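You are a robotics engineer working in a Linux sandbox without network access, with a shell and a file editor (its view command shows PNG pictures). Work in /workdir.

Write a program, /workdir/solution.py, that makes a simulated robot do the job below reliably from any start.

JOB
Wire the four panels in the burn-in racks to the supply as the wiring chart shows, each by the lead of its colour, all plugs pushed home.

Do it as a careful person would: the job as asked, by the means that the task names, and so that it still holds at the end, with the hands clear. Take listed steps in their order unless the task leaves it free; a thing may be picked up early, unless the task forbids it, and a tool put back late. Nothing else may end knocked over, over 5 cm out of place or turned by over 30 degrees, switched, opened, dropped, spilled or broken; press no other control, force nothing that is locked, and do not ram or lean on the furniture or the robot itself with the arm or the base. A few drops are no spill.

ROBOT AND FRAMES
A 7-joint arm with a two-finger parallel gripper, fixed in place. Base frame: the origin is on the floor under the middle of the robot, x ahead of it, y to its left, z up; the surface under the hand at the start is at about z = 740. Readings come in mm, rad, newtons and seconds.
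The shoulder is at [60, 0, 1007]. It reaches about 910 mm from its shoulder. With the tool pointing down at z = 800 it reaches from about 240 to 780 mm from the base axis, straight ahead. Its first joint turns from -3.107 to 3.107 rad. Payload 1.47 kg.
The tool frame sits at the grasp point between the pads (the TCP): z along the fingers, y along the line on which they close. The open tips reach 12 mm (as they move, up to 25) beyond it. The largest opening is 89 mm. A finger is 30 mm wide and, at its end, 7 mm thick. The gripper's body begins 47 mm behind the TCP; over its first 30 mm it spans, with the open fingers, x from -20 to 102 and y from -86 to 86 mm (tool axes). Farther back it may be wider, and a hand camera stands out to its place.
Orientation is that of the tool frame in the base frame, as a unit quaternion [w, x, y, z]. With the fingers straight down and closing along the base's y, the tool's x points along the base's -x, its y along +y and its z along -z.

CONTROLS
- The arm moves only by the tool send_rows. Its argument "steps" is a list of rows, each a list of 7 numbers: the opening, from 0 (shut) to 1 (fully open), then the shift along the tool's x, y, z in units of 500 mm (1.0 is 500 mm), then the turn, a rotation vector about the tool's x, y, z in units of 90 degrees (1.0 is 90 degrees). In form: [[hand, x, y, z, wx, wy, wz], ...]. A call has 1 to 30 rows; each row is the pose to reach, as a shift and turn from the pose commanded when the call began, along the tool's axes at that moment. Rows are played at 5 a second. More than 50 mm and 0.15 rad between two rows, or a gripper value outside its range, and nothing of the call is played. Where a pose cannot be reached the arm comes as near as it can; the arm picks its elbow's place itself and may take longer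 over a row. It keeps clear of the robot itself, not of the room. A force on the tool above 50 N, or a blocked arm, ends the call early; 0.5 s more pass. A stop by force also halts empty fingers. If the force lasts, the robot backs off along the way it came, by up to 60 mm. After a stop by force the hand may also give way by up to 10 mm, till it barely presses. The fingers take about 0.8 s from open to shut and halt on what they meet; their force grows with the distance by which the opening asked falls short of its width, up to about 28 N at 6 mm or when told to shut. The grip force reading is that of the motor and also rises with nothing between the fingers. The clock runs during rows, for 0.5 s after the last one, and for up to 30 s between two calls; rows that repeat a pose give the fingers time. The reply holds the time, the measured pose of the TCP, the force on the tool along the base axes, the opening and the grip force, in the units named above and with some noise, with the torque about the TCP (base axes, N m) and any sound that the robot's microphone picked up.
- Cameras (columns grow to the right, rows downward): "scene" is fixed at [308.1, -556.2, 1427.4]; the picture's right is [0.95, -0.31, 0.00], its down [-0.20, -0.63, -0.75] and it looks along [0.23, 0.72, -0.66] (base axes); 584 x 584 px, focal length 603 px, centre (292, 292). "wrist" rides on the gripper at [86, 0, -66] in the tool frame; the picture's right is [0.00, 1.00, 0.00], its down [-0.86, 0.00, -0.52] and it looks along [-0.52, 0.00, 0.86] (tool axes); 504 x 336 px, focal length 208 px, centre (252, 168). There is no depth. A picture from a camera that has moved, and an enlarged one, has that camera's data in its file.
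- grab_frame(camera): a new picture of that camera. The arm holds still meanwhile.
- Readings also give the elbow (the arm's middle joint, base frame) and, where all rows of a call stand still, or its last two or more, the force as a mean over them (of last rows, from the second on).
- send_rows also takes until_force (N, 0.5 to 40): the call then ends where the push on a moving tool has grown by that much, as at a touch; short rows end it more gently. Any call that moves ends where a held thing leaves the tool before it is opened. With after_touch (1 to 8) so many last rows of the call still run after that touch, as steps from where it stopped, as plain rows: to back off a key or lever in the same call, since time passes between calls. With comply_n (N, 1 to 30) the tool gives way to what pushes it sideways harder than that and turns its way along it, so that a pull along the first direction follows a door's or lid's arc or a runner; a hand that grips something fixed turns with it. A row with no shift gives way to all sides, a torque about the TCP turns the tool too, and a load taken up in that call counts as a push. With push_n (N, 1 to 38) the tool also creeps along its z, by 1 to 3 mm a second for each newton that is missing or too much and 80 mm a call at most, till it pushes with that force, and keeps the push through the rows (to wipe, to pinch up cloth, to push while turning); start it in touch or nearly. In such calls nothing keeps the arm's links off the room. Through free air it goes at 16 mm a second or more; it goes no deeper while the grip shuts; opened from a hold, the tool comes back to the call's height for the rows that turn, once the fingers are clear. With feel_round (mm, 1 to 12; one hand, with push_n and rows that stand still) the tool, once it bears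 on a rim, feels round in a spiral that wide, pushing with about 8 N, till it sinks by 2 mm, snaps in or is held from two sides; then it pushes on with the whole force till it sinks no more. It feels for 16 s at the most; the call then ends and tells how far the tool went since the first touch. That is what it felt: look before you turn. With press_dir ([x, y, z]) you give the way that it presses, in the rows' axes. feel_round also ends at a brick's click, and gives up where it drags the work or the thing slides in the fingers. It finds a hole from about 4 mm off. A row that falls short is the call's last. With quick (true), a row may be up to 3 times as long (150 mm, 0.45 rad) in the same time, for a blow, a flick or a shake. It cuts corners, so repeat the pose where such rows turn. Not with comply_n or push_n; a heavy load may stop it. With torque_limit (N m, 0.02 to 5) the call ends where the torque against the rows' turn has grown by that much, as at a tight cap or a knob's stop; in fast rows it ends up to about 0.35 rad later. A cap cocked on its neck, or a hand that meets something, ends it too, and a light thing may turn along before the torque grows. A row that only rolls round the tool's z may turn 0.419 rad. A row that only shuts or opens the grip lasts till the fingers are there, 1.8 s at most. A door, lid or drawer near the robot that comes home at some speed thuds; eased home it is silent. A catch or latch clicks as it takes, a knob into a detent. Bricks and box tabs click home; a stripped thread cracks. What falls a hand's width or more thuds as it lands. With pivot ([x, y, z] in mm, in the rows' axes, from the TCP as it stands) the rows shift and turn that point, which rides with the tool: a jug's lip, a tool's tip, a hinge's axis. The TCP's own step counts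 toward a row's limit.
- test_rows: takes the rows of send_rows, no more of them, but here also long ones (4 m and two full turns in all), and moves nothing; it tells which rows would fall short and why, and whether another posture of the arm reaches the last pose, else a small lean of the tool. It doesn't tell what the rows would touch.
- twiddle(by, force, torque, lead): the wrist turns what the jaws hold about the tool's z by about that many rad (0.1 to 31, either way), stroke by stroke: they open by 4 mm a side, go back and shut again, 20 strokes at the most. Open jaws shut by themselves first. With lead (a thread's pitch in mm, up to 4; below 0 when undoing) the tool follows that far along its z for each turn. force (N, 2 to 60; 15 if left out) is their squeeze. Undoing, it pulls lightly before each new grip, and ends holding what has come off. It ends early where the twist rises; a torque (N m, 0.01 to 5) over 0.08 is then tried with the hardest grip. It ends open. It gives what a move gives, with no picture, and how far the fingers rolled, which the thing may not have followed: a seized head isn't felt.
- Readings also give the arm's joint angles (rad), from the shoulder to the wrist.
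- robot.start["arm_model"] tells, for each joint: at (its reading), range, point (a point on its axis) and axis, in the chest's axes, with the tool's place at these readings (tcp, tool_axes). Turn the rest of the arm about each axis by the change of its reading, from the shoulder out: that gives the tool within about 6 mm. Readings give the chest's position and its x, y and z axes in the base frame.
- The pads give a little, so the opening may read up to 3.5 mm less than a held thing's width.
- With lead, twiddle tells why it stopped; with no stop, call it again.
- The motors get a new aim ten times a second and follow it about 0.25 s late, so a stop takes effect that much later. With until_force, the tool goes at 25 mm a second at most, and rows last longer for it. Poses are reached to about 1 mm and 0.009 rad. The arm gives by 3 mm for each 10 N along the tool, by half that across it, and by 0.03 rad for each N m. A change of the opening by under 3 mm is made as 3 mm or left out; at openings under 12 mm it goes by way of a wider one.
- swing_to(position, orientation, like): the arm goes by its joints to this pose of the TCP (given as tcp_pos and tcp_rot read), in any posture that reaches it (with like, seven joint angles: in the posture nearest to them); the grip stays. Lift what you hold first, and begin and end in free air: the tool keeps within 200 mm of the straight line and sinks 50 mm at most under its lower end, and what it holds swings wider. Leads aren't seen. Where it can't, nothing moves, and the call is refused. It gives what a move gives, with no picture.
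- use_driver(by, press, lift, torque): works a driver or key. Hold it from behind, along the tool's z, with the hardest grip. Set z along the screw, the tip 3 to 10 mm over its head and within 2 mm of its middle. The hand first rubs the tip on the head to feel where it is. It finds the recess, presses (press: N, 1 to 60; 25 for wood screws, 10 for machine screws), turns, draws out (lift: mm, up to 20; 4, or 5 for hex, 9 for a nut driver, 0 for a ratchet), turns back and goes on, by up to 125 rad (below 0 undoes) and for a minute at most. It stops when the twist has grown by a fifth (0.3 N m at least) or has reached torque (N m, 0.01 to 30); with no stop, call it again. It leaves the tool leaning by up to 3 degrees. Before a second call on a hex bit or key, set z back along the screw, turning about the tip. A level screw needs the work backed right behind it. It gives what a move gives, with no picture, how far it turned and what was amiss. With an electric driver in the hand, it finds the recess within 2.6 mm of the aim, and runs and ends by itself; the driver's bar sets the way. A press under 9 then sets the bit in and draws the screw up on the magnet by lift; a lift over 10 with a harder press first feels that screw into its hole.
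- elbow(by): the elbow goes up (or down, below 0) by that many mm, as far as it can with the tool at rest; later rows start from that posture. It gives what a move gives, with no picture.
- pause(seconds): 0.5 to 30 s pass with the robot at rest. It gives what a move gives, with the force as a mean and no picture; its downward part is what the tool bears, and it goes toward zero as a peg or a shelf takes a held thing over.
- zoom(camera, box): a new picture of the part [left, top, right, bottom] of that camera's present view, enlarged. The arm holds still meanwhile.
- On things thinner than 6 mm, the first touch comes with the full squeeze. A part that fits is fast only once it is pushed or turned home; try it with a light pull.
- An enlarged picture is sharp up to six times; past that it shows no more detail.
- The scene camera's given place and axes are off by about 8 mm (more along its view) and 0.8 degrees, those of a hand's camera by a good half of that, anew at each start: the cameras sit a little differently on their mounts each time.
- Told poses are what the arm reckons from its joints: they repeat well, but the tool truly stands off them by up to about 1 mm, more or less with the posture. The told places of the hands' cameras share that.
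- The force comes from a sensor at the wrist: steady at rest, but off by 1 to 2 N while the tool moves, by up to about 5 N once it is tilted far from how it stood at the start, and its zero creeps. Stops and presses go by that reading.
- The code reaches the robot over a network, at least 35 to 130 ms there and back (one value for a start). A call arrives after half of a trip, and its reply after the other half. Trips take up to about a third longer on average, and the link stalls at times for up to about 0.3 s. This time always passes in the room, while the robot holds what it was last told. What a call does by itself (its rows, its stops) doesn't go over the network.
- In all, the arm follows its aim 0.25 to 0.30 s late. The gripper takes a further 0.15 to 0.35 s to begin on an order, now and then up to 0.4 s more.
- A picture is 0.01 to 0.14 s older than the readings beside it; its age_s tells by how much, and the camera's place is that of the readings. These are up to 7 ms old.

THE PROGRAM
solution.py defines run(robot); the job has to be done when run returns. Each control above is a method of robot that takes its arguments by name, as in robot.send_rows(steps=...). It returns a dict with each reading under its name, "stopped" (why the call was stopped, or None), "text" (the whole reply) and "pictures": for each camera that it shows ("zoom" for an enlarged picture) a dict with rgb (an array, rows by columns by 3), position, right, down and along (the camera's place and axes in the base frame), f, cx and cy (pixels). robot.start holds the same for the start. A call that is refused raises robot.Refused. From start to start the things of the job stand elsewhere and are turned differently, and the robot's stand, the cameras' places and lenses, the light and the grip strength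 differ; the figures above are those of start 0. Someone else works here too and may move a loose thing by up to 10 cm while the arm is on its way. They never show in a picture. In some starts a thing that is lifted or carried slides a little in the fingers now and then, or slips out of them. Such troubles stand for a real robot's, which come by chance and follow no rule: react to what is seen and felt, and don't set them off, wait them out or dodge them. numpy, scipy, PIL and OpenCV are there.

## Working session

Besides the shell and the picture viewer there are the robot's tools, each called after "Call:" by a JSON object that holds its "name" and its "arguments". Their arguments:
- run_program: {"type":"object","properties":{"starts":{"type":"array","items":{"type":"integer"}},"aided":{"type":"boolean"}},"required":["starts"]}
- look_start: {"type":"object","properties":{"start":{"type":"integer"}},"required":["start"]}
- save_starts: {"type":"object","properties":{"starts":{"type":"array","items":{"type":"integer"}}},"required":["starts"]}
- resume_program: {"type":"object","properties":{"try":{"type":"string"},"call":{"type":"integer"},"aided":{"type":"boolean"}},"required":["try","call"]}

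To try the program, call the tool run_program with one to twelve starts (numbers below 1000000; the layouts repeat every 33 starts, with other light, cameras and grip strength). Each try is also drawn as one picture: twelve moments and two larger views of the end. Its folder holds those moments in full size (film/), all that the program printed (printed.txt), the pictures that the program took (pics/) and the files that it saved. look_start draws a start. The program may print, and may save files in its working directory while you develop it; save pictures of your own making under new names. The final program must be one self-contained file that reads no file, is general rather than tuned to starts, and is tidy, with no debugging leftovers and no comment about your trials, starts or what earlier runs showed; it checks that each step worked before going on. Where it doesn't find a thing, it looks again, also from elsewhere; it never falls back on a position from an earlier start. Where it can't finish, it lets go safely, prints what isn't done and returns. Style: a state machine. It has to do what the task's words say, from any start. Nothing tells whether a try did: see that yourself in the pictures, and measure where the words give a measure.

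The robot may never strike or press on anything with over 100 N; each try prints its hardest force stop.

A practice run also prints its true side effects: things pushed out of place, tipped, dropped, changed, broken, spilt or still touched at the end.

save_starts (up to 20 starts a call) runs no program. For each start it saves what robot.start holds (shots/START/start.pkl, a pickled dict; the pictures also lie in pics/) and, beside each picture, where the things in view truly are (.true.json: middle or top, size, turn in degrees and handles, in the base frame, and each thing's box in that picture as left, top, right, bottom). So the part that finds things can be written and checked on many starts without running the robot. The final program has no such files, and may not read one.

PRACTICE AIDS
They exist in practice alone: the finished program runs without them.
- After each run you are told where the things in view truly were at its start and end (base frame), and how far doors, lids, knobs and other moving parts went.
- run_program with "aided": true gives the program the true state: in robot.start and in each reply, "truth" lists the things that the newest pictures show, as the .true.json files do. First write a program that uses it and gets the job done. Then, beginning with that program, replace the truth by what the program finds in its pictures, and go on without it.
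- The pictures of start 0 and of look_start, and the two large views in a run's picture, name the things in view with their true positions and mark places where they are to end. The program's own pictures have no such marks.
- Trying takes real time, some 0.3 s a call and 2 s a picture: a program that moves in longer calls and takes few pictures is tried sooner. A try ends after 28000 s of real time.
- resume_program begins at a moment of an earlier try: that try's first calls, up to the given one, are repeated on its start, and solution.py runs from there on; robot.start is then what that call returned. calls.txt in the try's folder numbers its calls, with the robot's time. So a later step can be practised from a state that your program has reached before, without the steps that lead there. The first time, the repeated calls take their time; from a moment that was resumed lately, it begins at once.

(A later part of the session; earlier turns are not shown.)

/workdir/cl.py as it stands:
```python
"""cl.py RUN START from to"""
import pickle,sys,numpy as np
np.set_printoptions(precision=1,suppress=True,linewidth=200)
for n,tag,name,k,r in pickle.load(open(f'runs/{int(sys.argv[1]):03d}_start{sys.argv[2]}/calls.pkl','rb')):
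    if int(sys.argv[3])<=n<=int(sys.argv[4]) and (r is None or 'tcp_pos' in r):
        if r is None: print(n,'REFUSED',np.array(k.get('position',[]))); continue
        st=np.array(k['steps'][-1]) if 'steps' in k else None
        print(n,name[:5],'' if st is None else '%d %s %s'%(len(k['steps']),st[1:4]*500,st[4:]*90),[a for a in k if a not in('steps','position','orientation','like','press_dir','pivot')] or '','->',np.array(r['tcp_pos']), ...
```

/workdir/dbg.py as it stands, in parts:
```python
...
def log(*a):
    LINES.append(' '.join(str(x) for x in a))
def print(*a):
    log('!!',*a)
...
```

View /workdir/v/a.png

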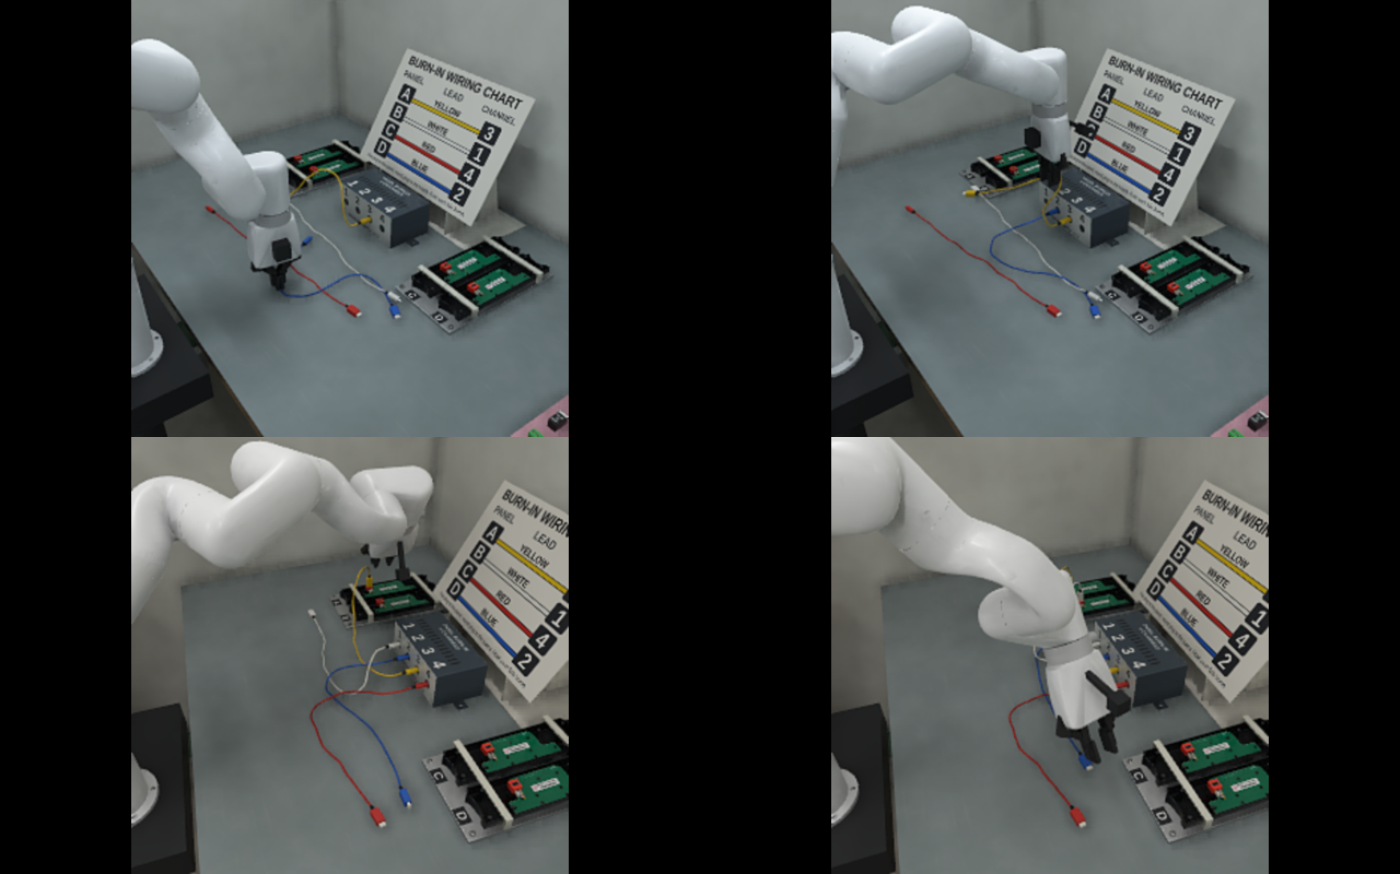

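```bash
cd /workdir && grep -v "fit#" runs/050_start166/log.txt | sed -n 42,200p | cut -c1-130; echo =====; grep -v "fit#" runs/050_start57/log.txt | sed -n 78,160p | cut -c1-130
```

```text
   out yellow lead to channel 3 inf [606.0, -59.0, 747.0]
!! inspect: the yellow lead to channel 3 is not home
   out blue lead to channel 2 0.09249883692153137 [642.0, 104.0, 780.0]
#181 search yellow lead to channel 3
#187 locate yellow lead to channel 3
   at [607.2 -60.4 746.7] yaw 6 ([606.0, -59.0, 747.0], -83.0) 12.0 tilt None
#193 grasp 
   width 23.7
!! grasp: something is under the fingers
#198 recover 
#201 locate red lead to channel 4
   at [386.8 365.5 746.1] yaw 97 ([386.0, 368.0, 746.0], 10.0) 12.0 tilt 0
#210 grasp 
      shut 11.7 tips 0.5
   width 11.7
#220 carry 
#225 insert 
      press [-2.1  1.2 -0.3] [-0.   0.1  0.1] True
#235 release 
#237 locate yellow lead to channel 3
   at [606.1 -60.4 746. ] yaw 6 ([606.0, -59.0, 747.0], -83.0) 12.0 tilt 0
#244 grasp 
      shut 10.4 tips 8.5
   width 10.4
!! grasp: the fingers closed to 10.4 mm
#253 recover 
#256 locate white lead to channel 1
   crowded
   at [ 554.7 -166.7  746. ] yaw -79 ([555.0, -165.0, 746.0], 3.0) 12.0 tilt None
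#263 grasp 
      shut 12.0 tips 4.6
   width 12.0
#272 lay_down 
   lay [ 500.  -142.4  746. ] -89 3
#280 locate white lead to channel 1
   at [ 493.9 -140.1  749.6] yaw -85 ([494.0, -139.0, 750.0], -146.0) 12.0 tilt 0
#286 tow white lead to channel 1
   pinch [480.  -76.1 773.9] plug [ 493.9 -140.1  749.6]
   to [480.  -16.1 768. ] [487.2 -80.4 746. ]
   pinched 2.9 [479.8 -76.1 774. ] 27.5
#304 search white lead to channel 1
#309 locate white lead to channel 1
   crowded
   at [479.4 -72.5 749.2] yaw -102 ([479.0, -71.0, 749.0], -11.0) 12.0 tilt 0
#316 grasp 
      shut 12.0 tips 3.3
   width 12.0
#326 carry 
#331 insert 
      press [-5.4  1.  -1.3] [-0.   0.2  0.1] False
      felt [-0.9  1.4  0.5] [-0.5  0.4 -0.3] ['snap']
      press2 [-0.9  1.4  0.4] [-0.3  0.6 -0.3] True
#345 release 
#347 locate yellow lead to channel 3
   covered
   at [607.8 -60.4 746. ] yaw -1 ([608.0, -59.0, 746.0], -90.0) 12.0 tilt None
#354 tow yellow lead to channel 3
   pinch [569.4 -64.2 765.8] plug [607.8 -60.4 746. ]
   to [480.  -64.2 768. ] [518.1 -63.1 746. ]
   pinched 3.1 [569.6 -64.2 766.2] 27.8
#373 search yellow lead to channel 3
#380 locate yellow lead to channel 3
   at [516.6 -50.2 746. ] yaw 11 ([517.0, -49.0, 746.0], -78.0) 12.0 tilt 0
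#386 grasp 
      shut 11.7 tips 0.1
   width 11.7
#398 carry 
#402 insert 
      press [-0.6  1.1  0.4] [-0.   0.1 -0.1] True
#413 release 
#415 locate yellow lead to panel A
#421 search yellow lead to panel A
#426 locate yellow lead to panel A
   crowded
   at [537.  135.7 750.9] yaw 120 ([537.0, 136.0, 751.0], 34.0) 12.0 tilt 55
#433 grasp 
      shut 12.0 tips 4.8
   width 12.0
#443 carry 
      block -0.7
#451 insert 
      press [-8.9 -0.5 -0.1] [-0.1  0.2 -0.2] False
!! insert: the plug did not snap in
#466 recover 
#474 lay_down 
   lay [500.  374.5 746. ] 103 3
#483 locate blue lead to panel D
   at [ 560.7 -194.3  748.1] yaw -133 ([561.0, -192.0, 748.0], -132.0) 15.0 tilt None
#494 tow blue lead to panel D
   pinch [ 612.7 -116.   765.8] plug [ 560.7 -194.3  748.1]
   to [480. -36. 768.] [ 522.4 -119.2  746. ]
   pinched 2.9 [ 612.4 -116.3  765.8] 27.0
#514 search blue lead to panel D
#519 locate blue lead to panel D
   at [ 395.7 -111.2  746.9] yaw 172 ([396.0, -110.0, 746.0], -161.0) 15.0 tilt None
#526 grasp 
      shut 14.8 tips 1.2
   width 14.8
#536 lay_down 
   lay [ 480.  -217.3  746. ] -107 3
#543 locate blue lead to panel D
   at [ 479.6 -218.9  746.8] yaw -109 ([480.0, -217.0, 747.0], 163.0) 15.0 tilt 55
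#552 tow blue lead to panel D
   pinch [ 489.9 -184.6  765.8] plug [ 479.6 -218.9  746.8]
   to [ 520.  -144.6  768. ] [ 503.4 -175.1  746. ]
   pinched 5.7 [ 489.7 -184.4  766. ] 26.8
#572 search blue lead to panel D
#577 locate blue lead to panel D
   at [ 509.8 -180.2  746. ] yaw -137 ([511.0, -178.0, 746.0], -138.0) 15.0 tilt 55
#584 grasp 
      shut 15.1 tips 1.2
   width 15.1
#595 carry 
      block -0.1
#602 insert 
      press [ 0.2 -0.1  1.1] [ 0.1  0.1 -0.1] True
#614 release 
#616 locate yellow lead to panel A
   at [512.4 377.7 748.8] yaw 143 ([512.0, 379.0, 749.0], 54.0) 15.0 tilt 55
#625 grasp 
      shut 18.7 tips 3.9
      shut 18.7 tips 3.9
      shut 18.7 tips 4.9
   width 18.7
#641 lay_down 
   lay [460.  374.5 746. ] 110 3
#650 locate yellow lead to panel A
   at [461.5 373.  746.3] yaw 140 ([461.0, 374.0, 746.0], 80.0) 15.0 tilt 55
#656 tow yellow lead to panel A
   pinch [489.1 334.6 768.1] plug [461.5 373.  746.3]
   to [520.  294.6 768. ] [492.4 331.6 746. ]
   pinched 2.9 [488.6 334.4 768.5] 27.6
#676 search yellow lead to panel A
#681 locate yellow lead to panel A
   at [498.9 341.6 746.6] yaw 143 ([498.0, 343.0, 746.0], 23.0) 15.0 tilt 55
#688 grasp 
      shut 15.1 tips 1.4
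   width 15.1
#697 carry 
      block 0.2
#704 insert 
      press [-1.8 -0.  -0.9] [ 0.1  0.1 -0.1] True
#717 release 
#719 locate white lead to panel B
   at [556.1 305.5 747.5] yaw 82 ([556.0, 305.0, 747.0], -8.0) 12.0 tilt None
#727 grasp 
      shut 12.0 tips 1.3
   width 12.0
#737 lay_down 
   lay [500.  470.7 746. ] 104 3
#745 locate white lead to panel B
   at [497.4 469.  747.5] yaw 103 ([497.0, 469.0, 747.0], 14.0) 12.0 tilt 55
#754 grasp 
      shut 12.0 tips 1.1
   width 12.0
#768 carry 
      block -0.8
#775 insert 
      press [-0.7 -0.2 -1.1] [-0.1  0.1 -0.1] True
=====
   at [512.1 -74.6 746. ] yaw -84 ([512.0, -72.0, 746.0], 178.0) 15.0 tilt 55
#355 grasp 
      shut 15.2 tips 0.9
   width 15.2
#366 carry 
      #373 heard pop  [-0.3, 0.1, 0.3]
      block -0.3
#374 insert 
      press [ 1.6 -0.2  1.3] [-0.1  0.  -0.1] True
#387 release 
#389 inspect 
   out yellow lead to channel 3 0.0 [642.0, 106.0, 780.0]
   out blue lead to channel 2 0.0 [642.0, 154.0, 780.0]
   out white lead to channel 1 0.2198356166217338 [642.0, 202.0, 780.0]
   out red lead to channel 4 0.0 [642.0, 58.0, 780.0]
   out yellow lead to panel A 0.0 [685.0, 485.0, 789.0]
   out white lead to panel B inf [641.0, 327.0, 747.0]
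!! inspect: the white lead to panel B is not home
   out blue lead to panel D 0.0 [685.0, -206.0, 789.0]
#422 search white lead to panel B
#427 locate white lead to panel B
   at [641.5 324.8 747.2] yaw 13 ([641.0, 327.0, 747.0], 104.0) 15.0 tilt None
#433 tow white lead to panel B
   pinch [607.5 309.4 765.8] plug [641.5 324.8 747.2]
   to [480.  309.4 768. ] [516.9 312.9 746. ]
   pinched 2.9 [607.4 309.1 765.3] 28.2
#452 search white lead to panel B
#457 locate white lead to panel B
   at [504.3 332.2 746. ] yaw 52 ([503.0, 333.0, 746.0], 112.0) 15.0 tilt None
#465 tow white lead to panel B
   pinch [485.  301.7 765.8] plug [504.3 332.2 746. ]
   to [460.  261.7 768. ] [478.5 291.2 746. ]
   pinched 3.2 [484.6 301.6 766. ] 27.7
#487 search white lead to panel B
#492 locate white lead to panel B
   at [477.8 292.7 746. ] yaw 56 ([477.0, 293.0, 746.0], 114.0) 15.0 tilt None
#499 grasp 
      shut 15.2 tips 1.1
   width 15.2
#511 lay_down 
   lay [500.  520.4 746. ] 103 3
#519 locate white lead to panel B
   at [503.2 507.7 747.7] yaw 79 ([502.0, 509.0, 747.0], 80.0) 15.0 tilt 55
#528 grasp 
      shut 14.8 tips 2.5
   width 14.8
#542 carry 
      block 0.8
#551 insert 
      press [-0.3 -0.2 -0.3] [-0.   0.1 -0.1] True
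#563 release 
#565 locate red lead to panel C
   at [ 484.1 -206.2  746. ] yaw 174 ([486.0, -205.0, 746.0], -176.0) 15.0 tilt None
#574 grasp 
      shut 14.8 tips 1.0
   width 14.8
#584 lay_down 
   lay [ 500.  -263.7  746. ] -103 3
#593 locate red lead to panel C
   at [ 499.1 -265.3  746. ] yaw -108 ([500.0, -263.0, 746.0], -44.0) 15.0 tilt 65
#603 grasp 
      shut 15.2 tips 0.9
   width 15.2
#617 carry 
      block 0.6
#626 insert 
      press [ 1.6 -0.1  1. ] [ 0.1  0.1 -0.1] True
#638 release 
#640 inspect 
   out yellow lead to channel 3 0.0 [642.0, 106.0, 780.0]
   out blue lead to channel 2 0.0 [642.0, 154.0, 780.0]
   out white lead to channel 1 0.29035043572602715 [642.0, 202.0, 780.0]
   out red lead to channel 4 0.0 [642.0, 58.0, 780.0]
   out yellow lead to panel A 0.3940623654082175 [685.0, 485.0, 789.0]
   out white lead to panel B 0.0 [685.0, 403.0, 789.0]
   out blue lead to panel D 0.0 [685.0, -204.0, 791.0]
   out red lead to panel C 0.0 [685.0, -125.0, 789.0]
#664 withdraw 
#667 finish 
```

```bash
cd /workdir && cat > t71.py <<'E'
import glob,re,collections,ast
C=collections.Counter(); R=collections.Counter(); n=0
for f in sorted(glob.glob('runs/0[3-5]*_start*/log.txt')):
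    last={}
    for l in open(f):
        m=re.match(r'\s+out (\w+ lead to \w+ \w) (\S+) (\[.*\])',l)
        if m:
            try: last[m.group(1)]=(float(m.group(2)),ast.literal_eval(m.group(3)))
            except Exception as e: pass
    if len(last)<8: continue
    n+=1
    for k,(o,p) in last.items():
        if 'panel' in k:
            C[p[2]]+=1
            if p[2]>790: print(f[5:18],k,round(o,1),p)
        else:
            R[p[0]%50]+=1
            if p[0]%50<42: print(f[5:18],k,round(o,1),p)
print(n,C,R)
E
python3 t71.py
```

```text
031_start16/l white lead to channel 1 0.7 [641.0, 201.0, 780.0]
031_start8/lo yellow lead to channel 3 1.3 [641.0, 106.0, 780.0]
032_start46/l yellow lead to channel 3 2.6 [639.0, 107.0, 780.0]
032_start46/l red lead to panel C 1.9 [686.0, -124.0, 791.0]
032_start68/l red lead to panel C 1.5 [686.0, -174.0, 791.0]
037_start2/lo yellow lead to channel 3 1.2 [641.0, 56.0, 780.0]
037_start2/lo blue lead to channel 2 inf [732.0, -86.0, 746.0]
037_start2/lo red lead to channel 4 2.3 [639.0, 8.0, 780.0]
037_start45/l blue lead to channel 2 1.5 [641.0, 105.0, 779.0]
039_start102/ yellow lead to panel A 0.1 [682.0, 535.0, 792.0]
043_start3/lo red lead to panel C 0.4 [685.0, -74.0, 791.0]
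048_start165/ blue lead to channel 2 inf [532.0, 356.0, 746.0]
048_start165/ white lead to channel 1 inf [677.0, -38.0, 746.0]
048_start165/ red lead to channel 4 inf [609.0, 292.0, 746.0]
048_start168/ yellow lead to channel 3 inf [466.0, -143.0, 746.0]
048_start168/ blue lead to channel 2 inf [578.0, 339.0, 746.0]
048_start168/ white lead to channel 1 inf [622.0, 69.0, 746.0]
048_start168/ red lead to channel 4 inf [439.0, 471.0, 746.0]
048_start179/ blue lead to channel 2 inf [526.0, 318.0, 746.0]
048_start179/ red lead to channel 4 inf [587.0, 265.0, 746.0]
048_start20/l yellow lead to channel 3 inf [489.0, -40.0, 746.0]
048_start20/l blue lead to channel 2 inf [570.0, 206.0, 746.0]
048_start20/l white lead to channel 1 inf [565.0, -148.0, 747.0]
048_start20/l red lead to channel 4 inf [456.0, 281.0, 746.0]
050_start166/ yellow lead to panel A 2.5 [685.0, 433.0, 791.0]
050_start57/l blue lead to panel D 0.0 [685.0, -204.0, 791.0]
93 Counter({789.0: 314, 790.0: 34, 746.0: 16, 791.0: 5, 749.0: 2, 792.0: 1}) Counter({42.0: 350, 41.0: 4, 39.0: 4, 32.0: 2, 45.0: 1, 27.0: 1, 9.0: 1, 16.0: 1, 28.0: 1, 22.0: 1, 44.0: 1, 26.0: 1, 37.0: 1, 20.0: 1, 15.0: 1, 6.0: 1})
```

```bash
cd /workdir && python3 cl.py 050 57 378 389; python3 cl.py 050 57 610 642; grep -l "heard pop" runs/*/log.txt | tr '\n' ' '; cat hook_half.py | head -40
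```

```text
378 send_ 1 [1.5 0.3 1.4] [0. 0. 0.]  -> [ 684.9 -187.3  806.6] [ 0.  -0.1  0. ] 15.2  
379 send_ 1 [1.1 0.1 1.7] [0. 0. 0.]  -> [ 685.5 -186.2  805.7] [0.4 0.9 1.3] 15.2  
380 send_ 1 [ 0.4 -0.3  2.1] [0. 0. 0.]  -> [ 685.6 -186.3  805.3] [-0.2  2.9  3. ] 15.2  
381 send_ 1 [ 0.5 -0.4  2.1] [0. 0. 0.]  -> [ 685.7 -186.5  804.7] [-1.7  4.3  5.8] 15.2  
382 send_ 1 [ 3.2 -0.5  2. ] [0. 0. 0.]  -> [ 685.7 -186.3  804.3] [-2.9  3.5 10. ] 15.2  
383 send_ 1 [ 3.  -0.9  2.2] [0. 0. 0.]  -> [ 685.7 -186.2  804.2] [-3.7  2.5 13.9] 15.2  
384 send_ 1 [ 2.7 -1.2  2.4] [0. 0. 0.]  -> [ 685.  -185.8  802.7] [ 0.3 -0.6 11.4] 15.2  
385 send_ 1 [1.8 0.2 3. ] [0. 0. 0.]  -> [ 685.  -186.   798.3] [-0.9  1.4 14.5] 15.2 snap 
386 send_ 1 [ 2.4 -0.2  2.6] [0. 0. 0.]  -> [ 685.1 -185.9  798.2] [-4.2  1.8 19.3] 15.2  
387 send_ 1 [ -8.8   3.  -11.7] [0. 0. 0.]  -> [ 685.2 -186.2  798.5] [0.8 0.3 1.4] 15.2  
388 send_ 3 [0. 0. 0.] [0. 0. 0.]  -> [ 685.2 -186.3  798.4] [0.6 0.  0.3] 26.8  
389 send_ 26 [  -0.    0. -130.] [0. 0. 0.] ['until_force'] -> [ 685.4 -110.1  904.3] [ 0.1 -0.2  0.3] 26.8  
610 swing   -> [ 502.9 -253.1  804.2] [-0.4  0.1  0.6] 26.4  
611 send_ 2 [-23.6   0.   11. ] [0. 0. 0.] ['until_force'] -> [ 502.8 -253.6  778.5] [0.3 0.1 0.4] 26.4  
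613 send_ 3 [-7.3  0.   3.4] [0. 0. 0.] ['until_force'] -> [ 502.5 -253.5  770.6] [ 0.  -0.3 -0.2] 26.4  
614 send_ 2 [-5.4  0.   2.5] [0. 0. 0.]  -> [ 502.8 -253.3  764.5] [-0.3  0.   0.3] 26.4  
615 send_ 3 [0. 0. 0.] [0. 0. 0.]  -> [ 502.8 -253.3  764.5] [-0.1 -0.4  0.8] 15.2  
616 send_ 4 [ 36.3   0.  -16.9] [0. 0. 0.] ['until_force'] -> [ 503.  -253.4  804.7] [-0.1  0.2 -0.1] 15.2  
618 swing   -> [ 502.6 -253.5  931.2] [-0.3  0.1 -0.6] 14.8  
619 swing   -> [ 535.3 -213.9  927.1] [-0.3 -0.4 -0.3] 15.2  
620 swing   -> [ 577.4 -170.3  923.5] [-0.6 -0.3  0.4] 15.2  
621 swing   -> [ 627.6 -120.1  923.2] [ 0.1 -0.3 -0.1] 15.2  
622 swing   -> [686.4 -65.  931.5] [-0.6 -0.6 -0.1] 15.2  
623 swing   -> [685.7 -65.1 905.9] [-0.1 -0.1 -0.1] 15.2  
625 send_ 21 [  0.  -0. 100.] [0. 0. 0.] ['until_force'] -> [ 685.8 -107.9  815.5] [-0.2  0.  -0.1] 15.2  
627 send_ 1 [ 1.  -0.3  1.7] [0. 0. 0.]  -> [ 684.9 -107.5  813.6] [-0.2 -0.2  0.1] 15.2  
628 send_ 1 [0.8 0.3 1.8] [0. 0. 0.]  -> [ 686.1 -108.   812.4] [-0.5  0.   0.6] 15.2  
629 send_ 1 [ 1.1 -0.5  1.7] [0. 0. 0.]  -> [ 685.  -107.5  810.2] [-0.5  0.   0.3] 15.2  
630 send_ 1 [0.8 0.3 1.8] [0. 0. 0.]  -> [ 684.7 -107.6  808.2] [-0.4 -0.3  0. ] 15.2  
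631 send_ 1 [0.9 0.5 1.8] [0. 0. 0.]  -> [ 686.4 -106.6  806.8] [0.  0.1 1.5] 15.2  
632 send_ 1 [ 0.2 -0.7  2.1] [0. 0. 0.]  -> [ 685.6 -106.8  805.5] [-0.5  1.3  3.5] 15.2  
633 send_ 1 [ 1.9 -0.1  3. ] [0. 0. 0.]  -> [ 686.  -106.9  804.9] [-2.2  2.   7.6] 15.2  
634 send_ 1 [ 2.1 -0.7  2.9] [0. 0. 0.]  -> [ 685.9 -106.7  804.8] [-3.6  2.  12.5] 15.2  
635 send_ 1 [ 2.1 -1.2  2.9] [0. 0. 0.]  -> [ 685.8 -106.6  804.6] [-4.7  0.9 15.9] 15.2  
636 send_ 1 [ 1.8 -1.6  3. ] [0. 0. 0.]  -> [ 685.1 -106.4  799. ] [ 0.4  0.1 11. ] 15.2 snap 
637 send_ 1 [1.5 0.2 3.2] [0. 0. 0.]  -> [ 685.3 -106.3  798.9] [-4.1  0.4 18.1] 15.2  
638 send_ 1 [ -5.8   3.4 -11.2] [0. 0. 0.]  -> [ 685.5 -106.6  799.1] [ 0.7 -0.3  1.1] 15.2  
639 send_ 3 [0. 0. 0.] [0. 0. 0.]  -> [ 685.5 -106.6  799.1] [-0.2 -0.4  0.1] 26.8  
640 send_ 26 [   0.    0. -130.] [0. 0. 0.] ['until_force'] -> [686.1 -50.8 917.1] [-0.7 -0.1 -0.5] 26.8  
641 swing   -> [659.3 -13.2 917.1] [-0.6 -0.1  0.1] 26.8  
642 swing   -> [585.7 104.  913.8] [-0.4  0.3 -0.1] 26.8  
runs/016_start5/log.txt runs/018_start0/log.txt runs/020_start1/log.txt runs/020_start2/log.txt runs/020_start4/log.txt runs/020_start5/log.txt runs/021_start1/log.txt runs/021_start2/log.txt runs/021_start4/log.txt runs/021_start5/log.txt runs/022_start0/log.txt runs/022_start1/log.txt runs/022_start2/log.txt runs/022_start4/log.txt runs/022_start5/log.txt runs/027_start0/log.txt runs/027_start11/log.txt runs/027_start4/log.txt runs/028_start4/log.txt runs/032_start46/log.txt runs/037_start2/log.txt runs/037_start3/log.txt runs/037_start4/log.txt runs/037_start45/log.txt runs/037_start46/log.txt runs/037_start68/log.txt runs/043_start3/log.txt runs/050_start166/log.txt runs/050_start57/log.txt 
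_ins=Wiring.insert
HALVED=set()
def insert(s):
    if s.task.name in HALVED: return _ins(s)
    HALVED.add(s.task.name)
    seat=s.task.plan.seat; home=s.tool_for(seat); way=seat.axes[:,0]
    s.arm.press(home,way,4)
    if s.arm.heard('snap'): return s.release
    s.arm.grip(s.task.plan.shape.opening); s.held=None; s.task.at_socket=True; s.task.seen=None; s.task.last_place=s.task.socket.at*[1,1,0]+TABLE*UP
    raise Trouble('TEST let go half way')
insert.__name__='insert'; Wiring.insert=insert
```

```bash
cd /workdir && cat cl.py; grep -n "heard pop" runs/0[2-4]*/log.txt | cut -c1-100 | head -60; grep -c "regrasp" runs/0[3-5]*/log.txt | grep -v ":0"
```

```text
"""cl.py RUN START from to"""
import pickle,sys,numpy as np
np.set_printoptions(precision=1,suppress=True,linewidth=200)
for n,tag,name,k,r in pickle.load(open(f'runs/{int(sys.argv[1]):03d}_start{sys.argv[2]}/calls.pkl','rb')):
    if int(sys.argv[3])<=n<=int(sys.argv[4]) and (r is None or 'tcp_pos' in r):
        if r is None: print(n,'REFUSED',np.array(k.get('position',[]))); continue
        st=np.array(k['steps'][-1]) if 'steps' in k else None
        print(n,name[:5],'' if st is None else '%d %s %s'%(len(k['steps']),st[1:4]*500,st[4:]*90),[a for a in k if a not in('steps','position','orientation','like','press_dir','pivot')] or '','->',np.array(r['tcp_pos']),np.array(r['wrist_force']),r['gripper_width'],r.get('heard') or '',(r['stopped'] or '')[:45])
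runs/020_start1/log.txt:19:      #80 heard pop  [-0.4, 0.0, -0.4]
runs/020_start1/log.txt:23:      #89 heard pop  [-0.4, -0.4, -0.2]
runs/020_start1/log.txt:28:      #96 heard pop  [-0.4, -0.2, -0.5]
runs/020_start1/log.txt:31:      #102 heard pop  [-0.3, 0.3, -0.3]
runs/020_start1/log.txt:36:      #112 heard pop  [-0.4, -0.5, -0.4]
runs/020_start1/log.txt:41:      #119 heard pop  [-0.6, 0.0, -0.1]
runs/020_start1/log.txt:45:      #125 heard pop  [-0.4, -0.1, -0.1]
runs/020_start1/log.txt:49:      #134 heard pop  [-0.5, -0.2, 0.2]
runs/020_start1/log.txt:52:      #140 heard pop  [-0.5, -0.3, 0.1]
runs/020_start1/log.txt:69:      #172 heard pop  [-0.4, -0.1, 0.7]
runs/020_start1/log.txt:73:      #181 heard pop  [-0.9, 0.0, -1.0]
runs/020_start1/log.txt:77:      #188 heard pop  [-0.4, -0.2, 0.0]
runs/020_start1/log.txt:96:      #211 heard pop  [-0.8, -0.1, -0.2]
runs/020_start1/log.txt:120:      #258 heard pop  [-1.0, -0.1, -0.3]
runs/020_start1/log.txt:127:      #269 heard pop  [-0.7, -0.3, -0.3]
runs/020_start1/log.txt:131:      #275 heard pop  [-1.0, -0.2, 0.4]
runs/020_start1/log.txt:135:      #282 heard pop  [-1.2, -0.3, -0.3]
runs/020_start1/log.txt:140:      #291 heard pop  [-1.2, -0.4, -0.4]
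runs/020_start1/log.txt:143:      #297 heard pop  [-1.0, -0.3, -0.3]
runs/020_start1/log.txt:161:      #319 heard pop  [-0.9, 0.2, -1.5]
runs/020_start1/log.txt:188:      #393 heard pop  [-0.8, -1.3, -0.7]
runs/020_start1/log.txt:192:      #401 heard pop  [-0.9, 0.1, -1.4]
runs/020_start1/log.txt:195:      #407 heard pop  [-1.4, 0.5, -0.6]
runs/020_start1/log.txt:200:      #415 heard pop stopped in row 2: the force on the tool changed by 
runs/020_start2/log.txt:19:      #70 heard pop  [1.1, -0.8, -1.2]
runs/020_start2/log.txt:26:      #81 heard pop  [1.5, -1.1, -0.9]
runs/020_start2/log.txt:34:      #91 heard pop  [1.1, -0.8, -1.3]
runs/020_start2/log.txt:41:      #102 heard pop  [1.0, -0.5, -1.4]
runs/020_start2/log.txt:45:      #108 heard pop  [0.6, -1.3, -1.3]
runs/020_start2/log.txt:49:      #115 heard pop  [1.0, -0.6, -1.4]
runs/020_start2/log.txt:53:      #121 heard pop  [1.4, -0.8, -0.9]
runs/020_start2/log.txt:58:      #131 heard pop  [0.7, -1.2, -3.0]
runs/020_start2/log.txt:66:      #141 heard pop  [1.2, -0.9, -0.6]
runs/020_start2/log.txt:84:      #180 heard pop  [-0.1, 1.0, 1.3]
runs/020_start2/log.txt:94:      #194 heard pop  [-0.3, 0.8, 1.4]
runs/020_start2/log.txt:116:      #219 heard pop  [-0.6, 1.3, 1.6]
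runs/020_start2/log.txt:142:      #289 heard pop  [-0.3, 1.8, 2.4]
runs/020_start2/log.txt:146:      #298 heard pop  [-0.9, 2.1, 2.0]
runs/020_start2/log.txt:149:      #304 heard pop  [-0.7, 2.8, 2.2]
runs/020_start2/log.txt:170:      #328 heard pop  [2.4, 0.1, 5.1]
runs/020_start2/log.txt:184:      #360 heard pop  [-0.1, 0.3, 1.1]
runs/020_start2/log.txt:220:      #411 heard pop  [-0.5, 0.9, 1.3]
runs/020_start4/log.txt:19:      #70 heard pop  [-1.4, 0.3, -2.4]
runs/020_start4/log.txt:24:      #79 heard pop  [0.0, 0.0, -0.5]
runs/020_start4/log.txt:29:      #87 heard pop stopped in row 5: the force on the tool changed by as
runs/020_start4/log.txt:32:      #92 heard pop  [0.0, 0.5, -0.4]
runs/020_start4/log.txt:36:      #101 heard pop  [0.1, 0.3, 0.2]
runs/020_start4/log.txt:39:      #107 heard pop  [-0.1, 0.3, -0.1]
runs/020_start4/log.txt:42:      #113 heard pop  [-0.1, 0.6, -0.2]
runs/020_start4/log.txt:47:      #123 heard pop  [-1.9, 0.8, 5.9]
runs/020_start4/log.txt:51:      #129 heard pop  [0.0, 0.4, -0.6]
runs/020_start4/log.txt:69:      #161 heard pop  [-0.7, 0.0, -0.3]
runs/020_start4/log.txt:75:      #171 heard pop  [-0.3, 0.0, -0.5]
runs/020_start4/log.txt:98:      #194 heard pop  [0.1, -0.4, -0.9]
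runs/020_start4/log.txt:113:      #241 heard pop  [0.1, 0.4, -0.1]
runs/020_start4/log.txt:117:      #250 heard pop  [0.0, 0.1, -0.3]
runs/020_start4/log.txt:120:      #256 heard pop  [0.5, 0.4, 1.4]
runs/020_start4/log.txt:125:      #263 heard pop  [0.5, 0.6, 1.9]
runs/020_start4/log.txt:147:      #289 heard pop  [0.2, 0.0, -0.4]
runs/020_start4/log.txt:172:      #369 heard pop  [0.4, -0.2, -0.5]
runs/030_start3/log.txt:5
runs/030_start7/log.txt:6
runs/037_start2/log.txt:18
runs/037_start3/log.txt:8
runs/037_start4/log.txt:10
runs/037_start45/log.txt:14
runs/037_start46/log.txt:9
runs/037_start68/log.txt:8
runs/038_start0/log.txt:4
runs/038_start11/log.txt:4
runs/038_start12/log.txt:4
runs/038_start13/log.txt:4
runs/038_start7/log.txt:4
runs/038_start9/log.txt:4
runs/039_start102/log.txt:1
runs/039_start109/log.txt:1
runs/043_start3/log.txt:1
runs/043_start41/log.txt:1
runs/044_start140/log.txt:1
runs/044_start144/log.txt:1
runs/049_start165/log.txt:1
runs/049_start166/log.txt:2
runs/050_start166/log.txt:1
```

```bash
cd /workdir && cp solution.py old/solution_dev_050.py && cat > solution.py <<'E'
import numpy as np
from scipy.spatial.transform import Rotation
def run(robot):
    r=robot.start
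    R=Rotation.from_quat(np.roll(r['tcp_rot'],-1)).as_matrix()
    z0=r['tcp_pos'][2]; op=26.8/89
    def truth():
        t=robot.grab_frame(camera='wrist').get('truth') or []
        t2=robot.grab_frame(camera='scene').get('truth') or []
        items=t2.items() if isinstance(t2,dict) else [(x.get('name'),x) for x in t2]
        return [(k,{a:b for a,b in v.items() if a in('middle','top','size','turn')}) for k,v in items if 'blue' in str(k)]
    def step(dz,tag=''):
        d=R.T@np.array([0,0,dz])/500
        r=robot.send_rows(steps=[[0,*d,0,0,0]]*2)
        print(tag,round(r['tcp_pos'][2]-z0,2),np.round(r['wrist_force'],1),r['gripper_width'],r.get('heard') or '')
        return r
    print(truth())
    for target in (1.0,1.8,2.6,3.4,4.2):
        n=0
        while n<30:
            r=step(0.6,'up'); n+=1
            if r['tcp_pos'][2]-z0>target+0.0 : break
        print('  at load',truth())
        for _ in range(20):
            if r['wrist_force'][2]>-0.7: break
            r=step(-max(0.5,-0.2*r['wrist_force'][2]),'relax')
        print('  relaxed',truth())
    for _ in range(22):
        r=step(-0.8,'down')
        if r['wrist_force'][2]>20: break
    print(truth())
E
```

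```text
(no output)
```

Call:
{"name": "resume_program", "arguments": {"try": "050_start57", "call": 387, "aided": true}}

```text
start 57: the program ran to its end; ended at 601 s after 103 calls; force stops 0; side effects: burn blue lead a is still touched; burn blue lead is still touched; picture: runs/051_start57/film.png
truly, at the start (base frame, mm): red test lead middle [419.0, 86.0, 742.0]; flat red plug middle [460.0, -171.0, 746.0], turned -97.0 degrees; round red plug middle [378.0, 345.0, 746.0], turned 11.0 degrees; yellow test lead middle [566.0, 236.0, 742.0]; round yellow plug middle [584.0, -25.0, 746.0], turned 5.0 degrees; blue test lead middle [540.0, 97.0, 744.0]; flat blue plug middle [529.0, -162.0, 746.0], turned -22.0 degrees; round blue plug middle [564.0, 358.0, 747.0], turned -147.0 degrees; white test lead middle [527.0, 183.0, 742.0]; flat white plug middle [509.0, 441.0, 746.0], turned -91.0 degrees; round white plug middle [548.0, -77.0, 746.0], turned 8.0 degrees
truly, at the end (base frame, mm): red test lead middle [591.0, -104.0, 808.0]; flat red plug middle [486.0, -204.0, 746.0], turned -166.0 degrees; round red plug middle [642.0, 58.0, 780.0], turned -89.0 degrees; yellow test lead middle [601.0, 305.0, 791.0]; round yellow plug middle [642.0, 106.0, 780.0], turned 97.0 degrees; blue test lead middle [609.0, -15.0, 839.0]; flat blue plug middle [686.0, -204.0, 796.0], turned 89.0 degrees; round blue plug middle [642.0, 154.0, 780.0], turned -80.0 degrees; white test lead middle [602.0, 191.0, 805.0]; flat white plug middle [659.0, 358.0, 779.0], turned 133.0 degrees; round white plug middle [642.0, 202.0, 780.0], turned 77.0 degrees; striped relay middle [565.0, -516.0, 764.0], turned -90.0 degrees; wiring chart middle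 [889.0, 119.0, 908.0], turned -92.0 degrees; terminal block middle [513.0, -518.0, 764.0], turned -90.0 degrees; pink kitting pad middle [565.0, -568.0, 749.0], turned -90.0 degrees
test lead', {}), ('flat blue plug', {'size': [12.0, 15.0, 42.0]}), ('round blue plug', {'size': [12.0, 12.0, 45.0]})]
up 1.8 [-1.4 -2.3 -0.6] 15.2 
up 1.8 [-1.3 -2.2 -0.6] 14.8 
up 1.8 [-0.6 -2.4 -2.1] 14.8 
up 1.8 [-0.8 -2.5 -2.2] 14.8 
up 1.8 [ 0.3 -2.7 -3.7] 14.8 
up 1.9 [ 0.9 -2.9 -5.2] 14.8 
up 1.9 [ 1.  -3.2 -5.2] 14.8 
up 1.9 [ 1.8 -4.2 -6.7] 14.8 
up 1.9 [ 1.7 -4.  -6.9] 14.8 
up 2.6 [ 3.7 -4.9 -8. ] 14.8 
  at load [('blue test lead', {}), ('flat blue plug', {'size': [12.0, 15.0, 42.0]}), ('round blue plug', {'size': [12.0, 12.0, 45.0]})]
relax 2.7 [ 1.  -3.6 -5.2] 14.8 
relax 2.6 [ 0.2 -3.4 -3.6] 14.8 
relax 2.6 [-0.7 -3.1 -2.4] 14.8 
relax 2.6 [-1.3 -3.  -0.7] 14.8 
relax 2.6 [-1.4 -2.9 -0.7] 14.8 
relax 2.6 [-1.6 -2.9 -0.7] 14.8 
relax 2.6 [-2.3 -2.6  0.7] 14.8 
  relaxed [('blue test lead', {}), ('flat blue plug', {'size': [12.0, 15.0, 42.0]}), ('round blue plug', {'size': [12.0, 12.0, 45.0]})]
up 2.6 [-2.2 -2.8  0.6] 14.8 
up 2.6 [ 0.3 -3.9 -1.5] 14.8 
up 2.6 [ 0.2 -4.  -1.5] 14.8 
up 2.6 [-0.6 -3.4 -2.2] 14.8 
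up 2.6 [ 1.7 -4.3 -4.5] 14.8 
up 2.6 [ 1.8 -4.4 -4.3] 14.8 
up 2.7 [ 2.7 -4.7 -6.1] 14.8 
up 2.7 [ 2.7 -4.6 -6.1] 14.8 
up 2.8 [ 3.5 -4.8 -7.3] 14.8 
up 7.3 [-0.6  0.2 -0.2] 14.8 pop
  at load [('blue test lead', {}), ('flat blue plug', {'size': [12.0, 15.0, 42.0]}), ('round blue plug', {'size': [12.0, 12.0, 45.0]})]
  relaxed [('blue test lead', {}), ('flat blue plug', {'size': [12.0, 15.0, 42.0]}), ('round blue plug', {'size': [12.0, 12.0, 45.0]})]
up 8.3 [-0.6  0.1  0.3] 14.8 
  at load [('blue test lead', {}), ('flat blue plug', {'size': [12.0, 15.0, 42.0]}), ('round blue plug', {'size': [12.0, 12.0, 45.0]})]
  relaxed [('blue test lead', {}), ('flat blue plug', {'size': [12.0, 15.0, 42.0]}), ('round blue plug', {'size': [12.0, 12.0, 45.0]})]
down 7.1 [-0.3  0.1  0.1] 14.8 
down 6.4 [-0.5  0.5  1.2] 14.8 
down 6.4 [-0.7  0.4  2.9] 14.8 
down 6.4 [-1.2  0.6  4.7] 14.8 
down 6.3 [-2.2  0.6  6. ] 14.8 
down 6.3 [-2.9  0.9  7.5] 14.8 
down 6.3 [-2.9  0.9  7.5] 14.8 
down 6.3 [-3.6  1.1  8.9] 14.8 
down 6.3 [-4.3  1.4 10.6] 14.8 
down 6.2 [-5.2  1.6 12.1] 14.8 
down 6.2 [-4.2  1.1 12.8] 14.8 
down 6.2 [-4.6  1.5 14. ] 14.8 
down 6.2 [-4.6  1.3 14.1] 14.8 
down 6.0 [-5.5  1.7 15.5] 14.8 
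down 6.0 [-6.2  2.8 17.1] 14.8 
down 6.0 [-6.8  2.9 18.6] 14.8 
down 6.0 [-7.8  3.3 19.9] 14.8 
down 6.0 [-8.7  3.6 21.5] 14.8 
[('blue test lead', {}), ('flat blue plug', {'size': [12.0, 15.0, 42.0]}), ('round blue plug', {'size': [12.0, 12.0, 45.0]})]
```

```bash
cd /workdir && head -20 runs/051_start57/printed.txt | cut -c1-200; cp old/solution_dev_050.py solution.py
```

```text
[('blue test lead', {}), ('flat blue plug', {'size': [12.0, 15.0, 42.0]}), ('round blue plug', {'size': [12.0, 12.0, 45.0]})]
up 0.0 [ 1.  -1.7 -1.1] 15.2 
up 0.0 [-0.1 -2.3 -1.9] 15.2 
up 0.0 [ 0.4 -2.6 -3.4] 15.2 
up 0.0 [ 0.5 -2.7 -3.2] 15.2 
up 0.0 [ 1.3 -3.  -4.9] 15.2 
up 0.0 [ 1.2 -2.9 -5. ] 15.2 
up 0.1 [ 2.1 -3.3 -6.3] 15.2 
up 0.1 [ 2.1 -3.3 -6.3] 15.2 
up 0.8 [ 2.  -3.3 -6.9] 15.2 
up 1.2 [ 2.2 -3.3 -7.1] 15.2 
  at load [('blue test lead', {}), ('flat blue plug', {'size': [12.0, 15.0, 42.0]}), ('round blue plug', {'size': [12.0, 12.0, 45.0]})]
relax 1.3 [ 1.2 -3.  -4.9] 15.2 
relax 1.2 [ 0.5 -3.  -3.5] 15.2 
relax 1.2 [ 0.3 -2.8 -3.6] 15.2 
relax 1.2 [-0.5 -2.6 -2. ] 15.2 
relax 1.2 [-1.4 -2.1 -0.7] 15.2 
relax 1.2 [-1.4 -2.4 -0.6] 15.2 
  relaxed [('blue test lead', {}), ('flat blue plug', {'size': [12.0, 15.0, 42.0]}), ('round blue plug', {'size': [12.0, 12.0, 45.0]})]
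up 1.2 [-1.3 -2.4 -0.5] 15.2 
```

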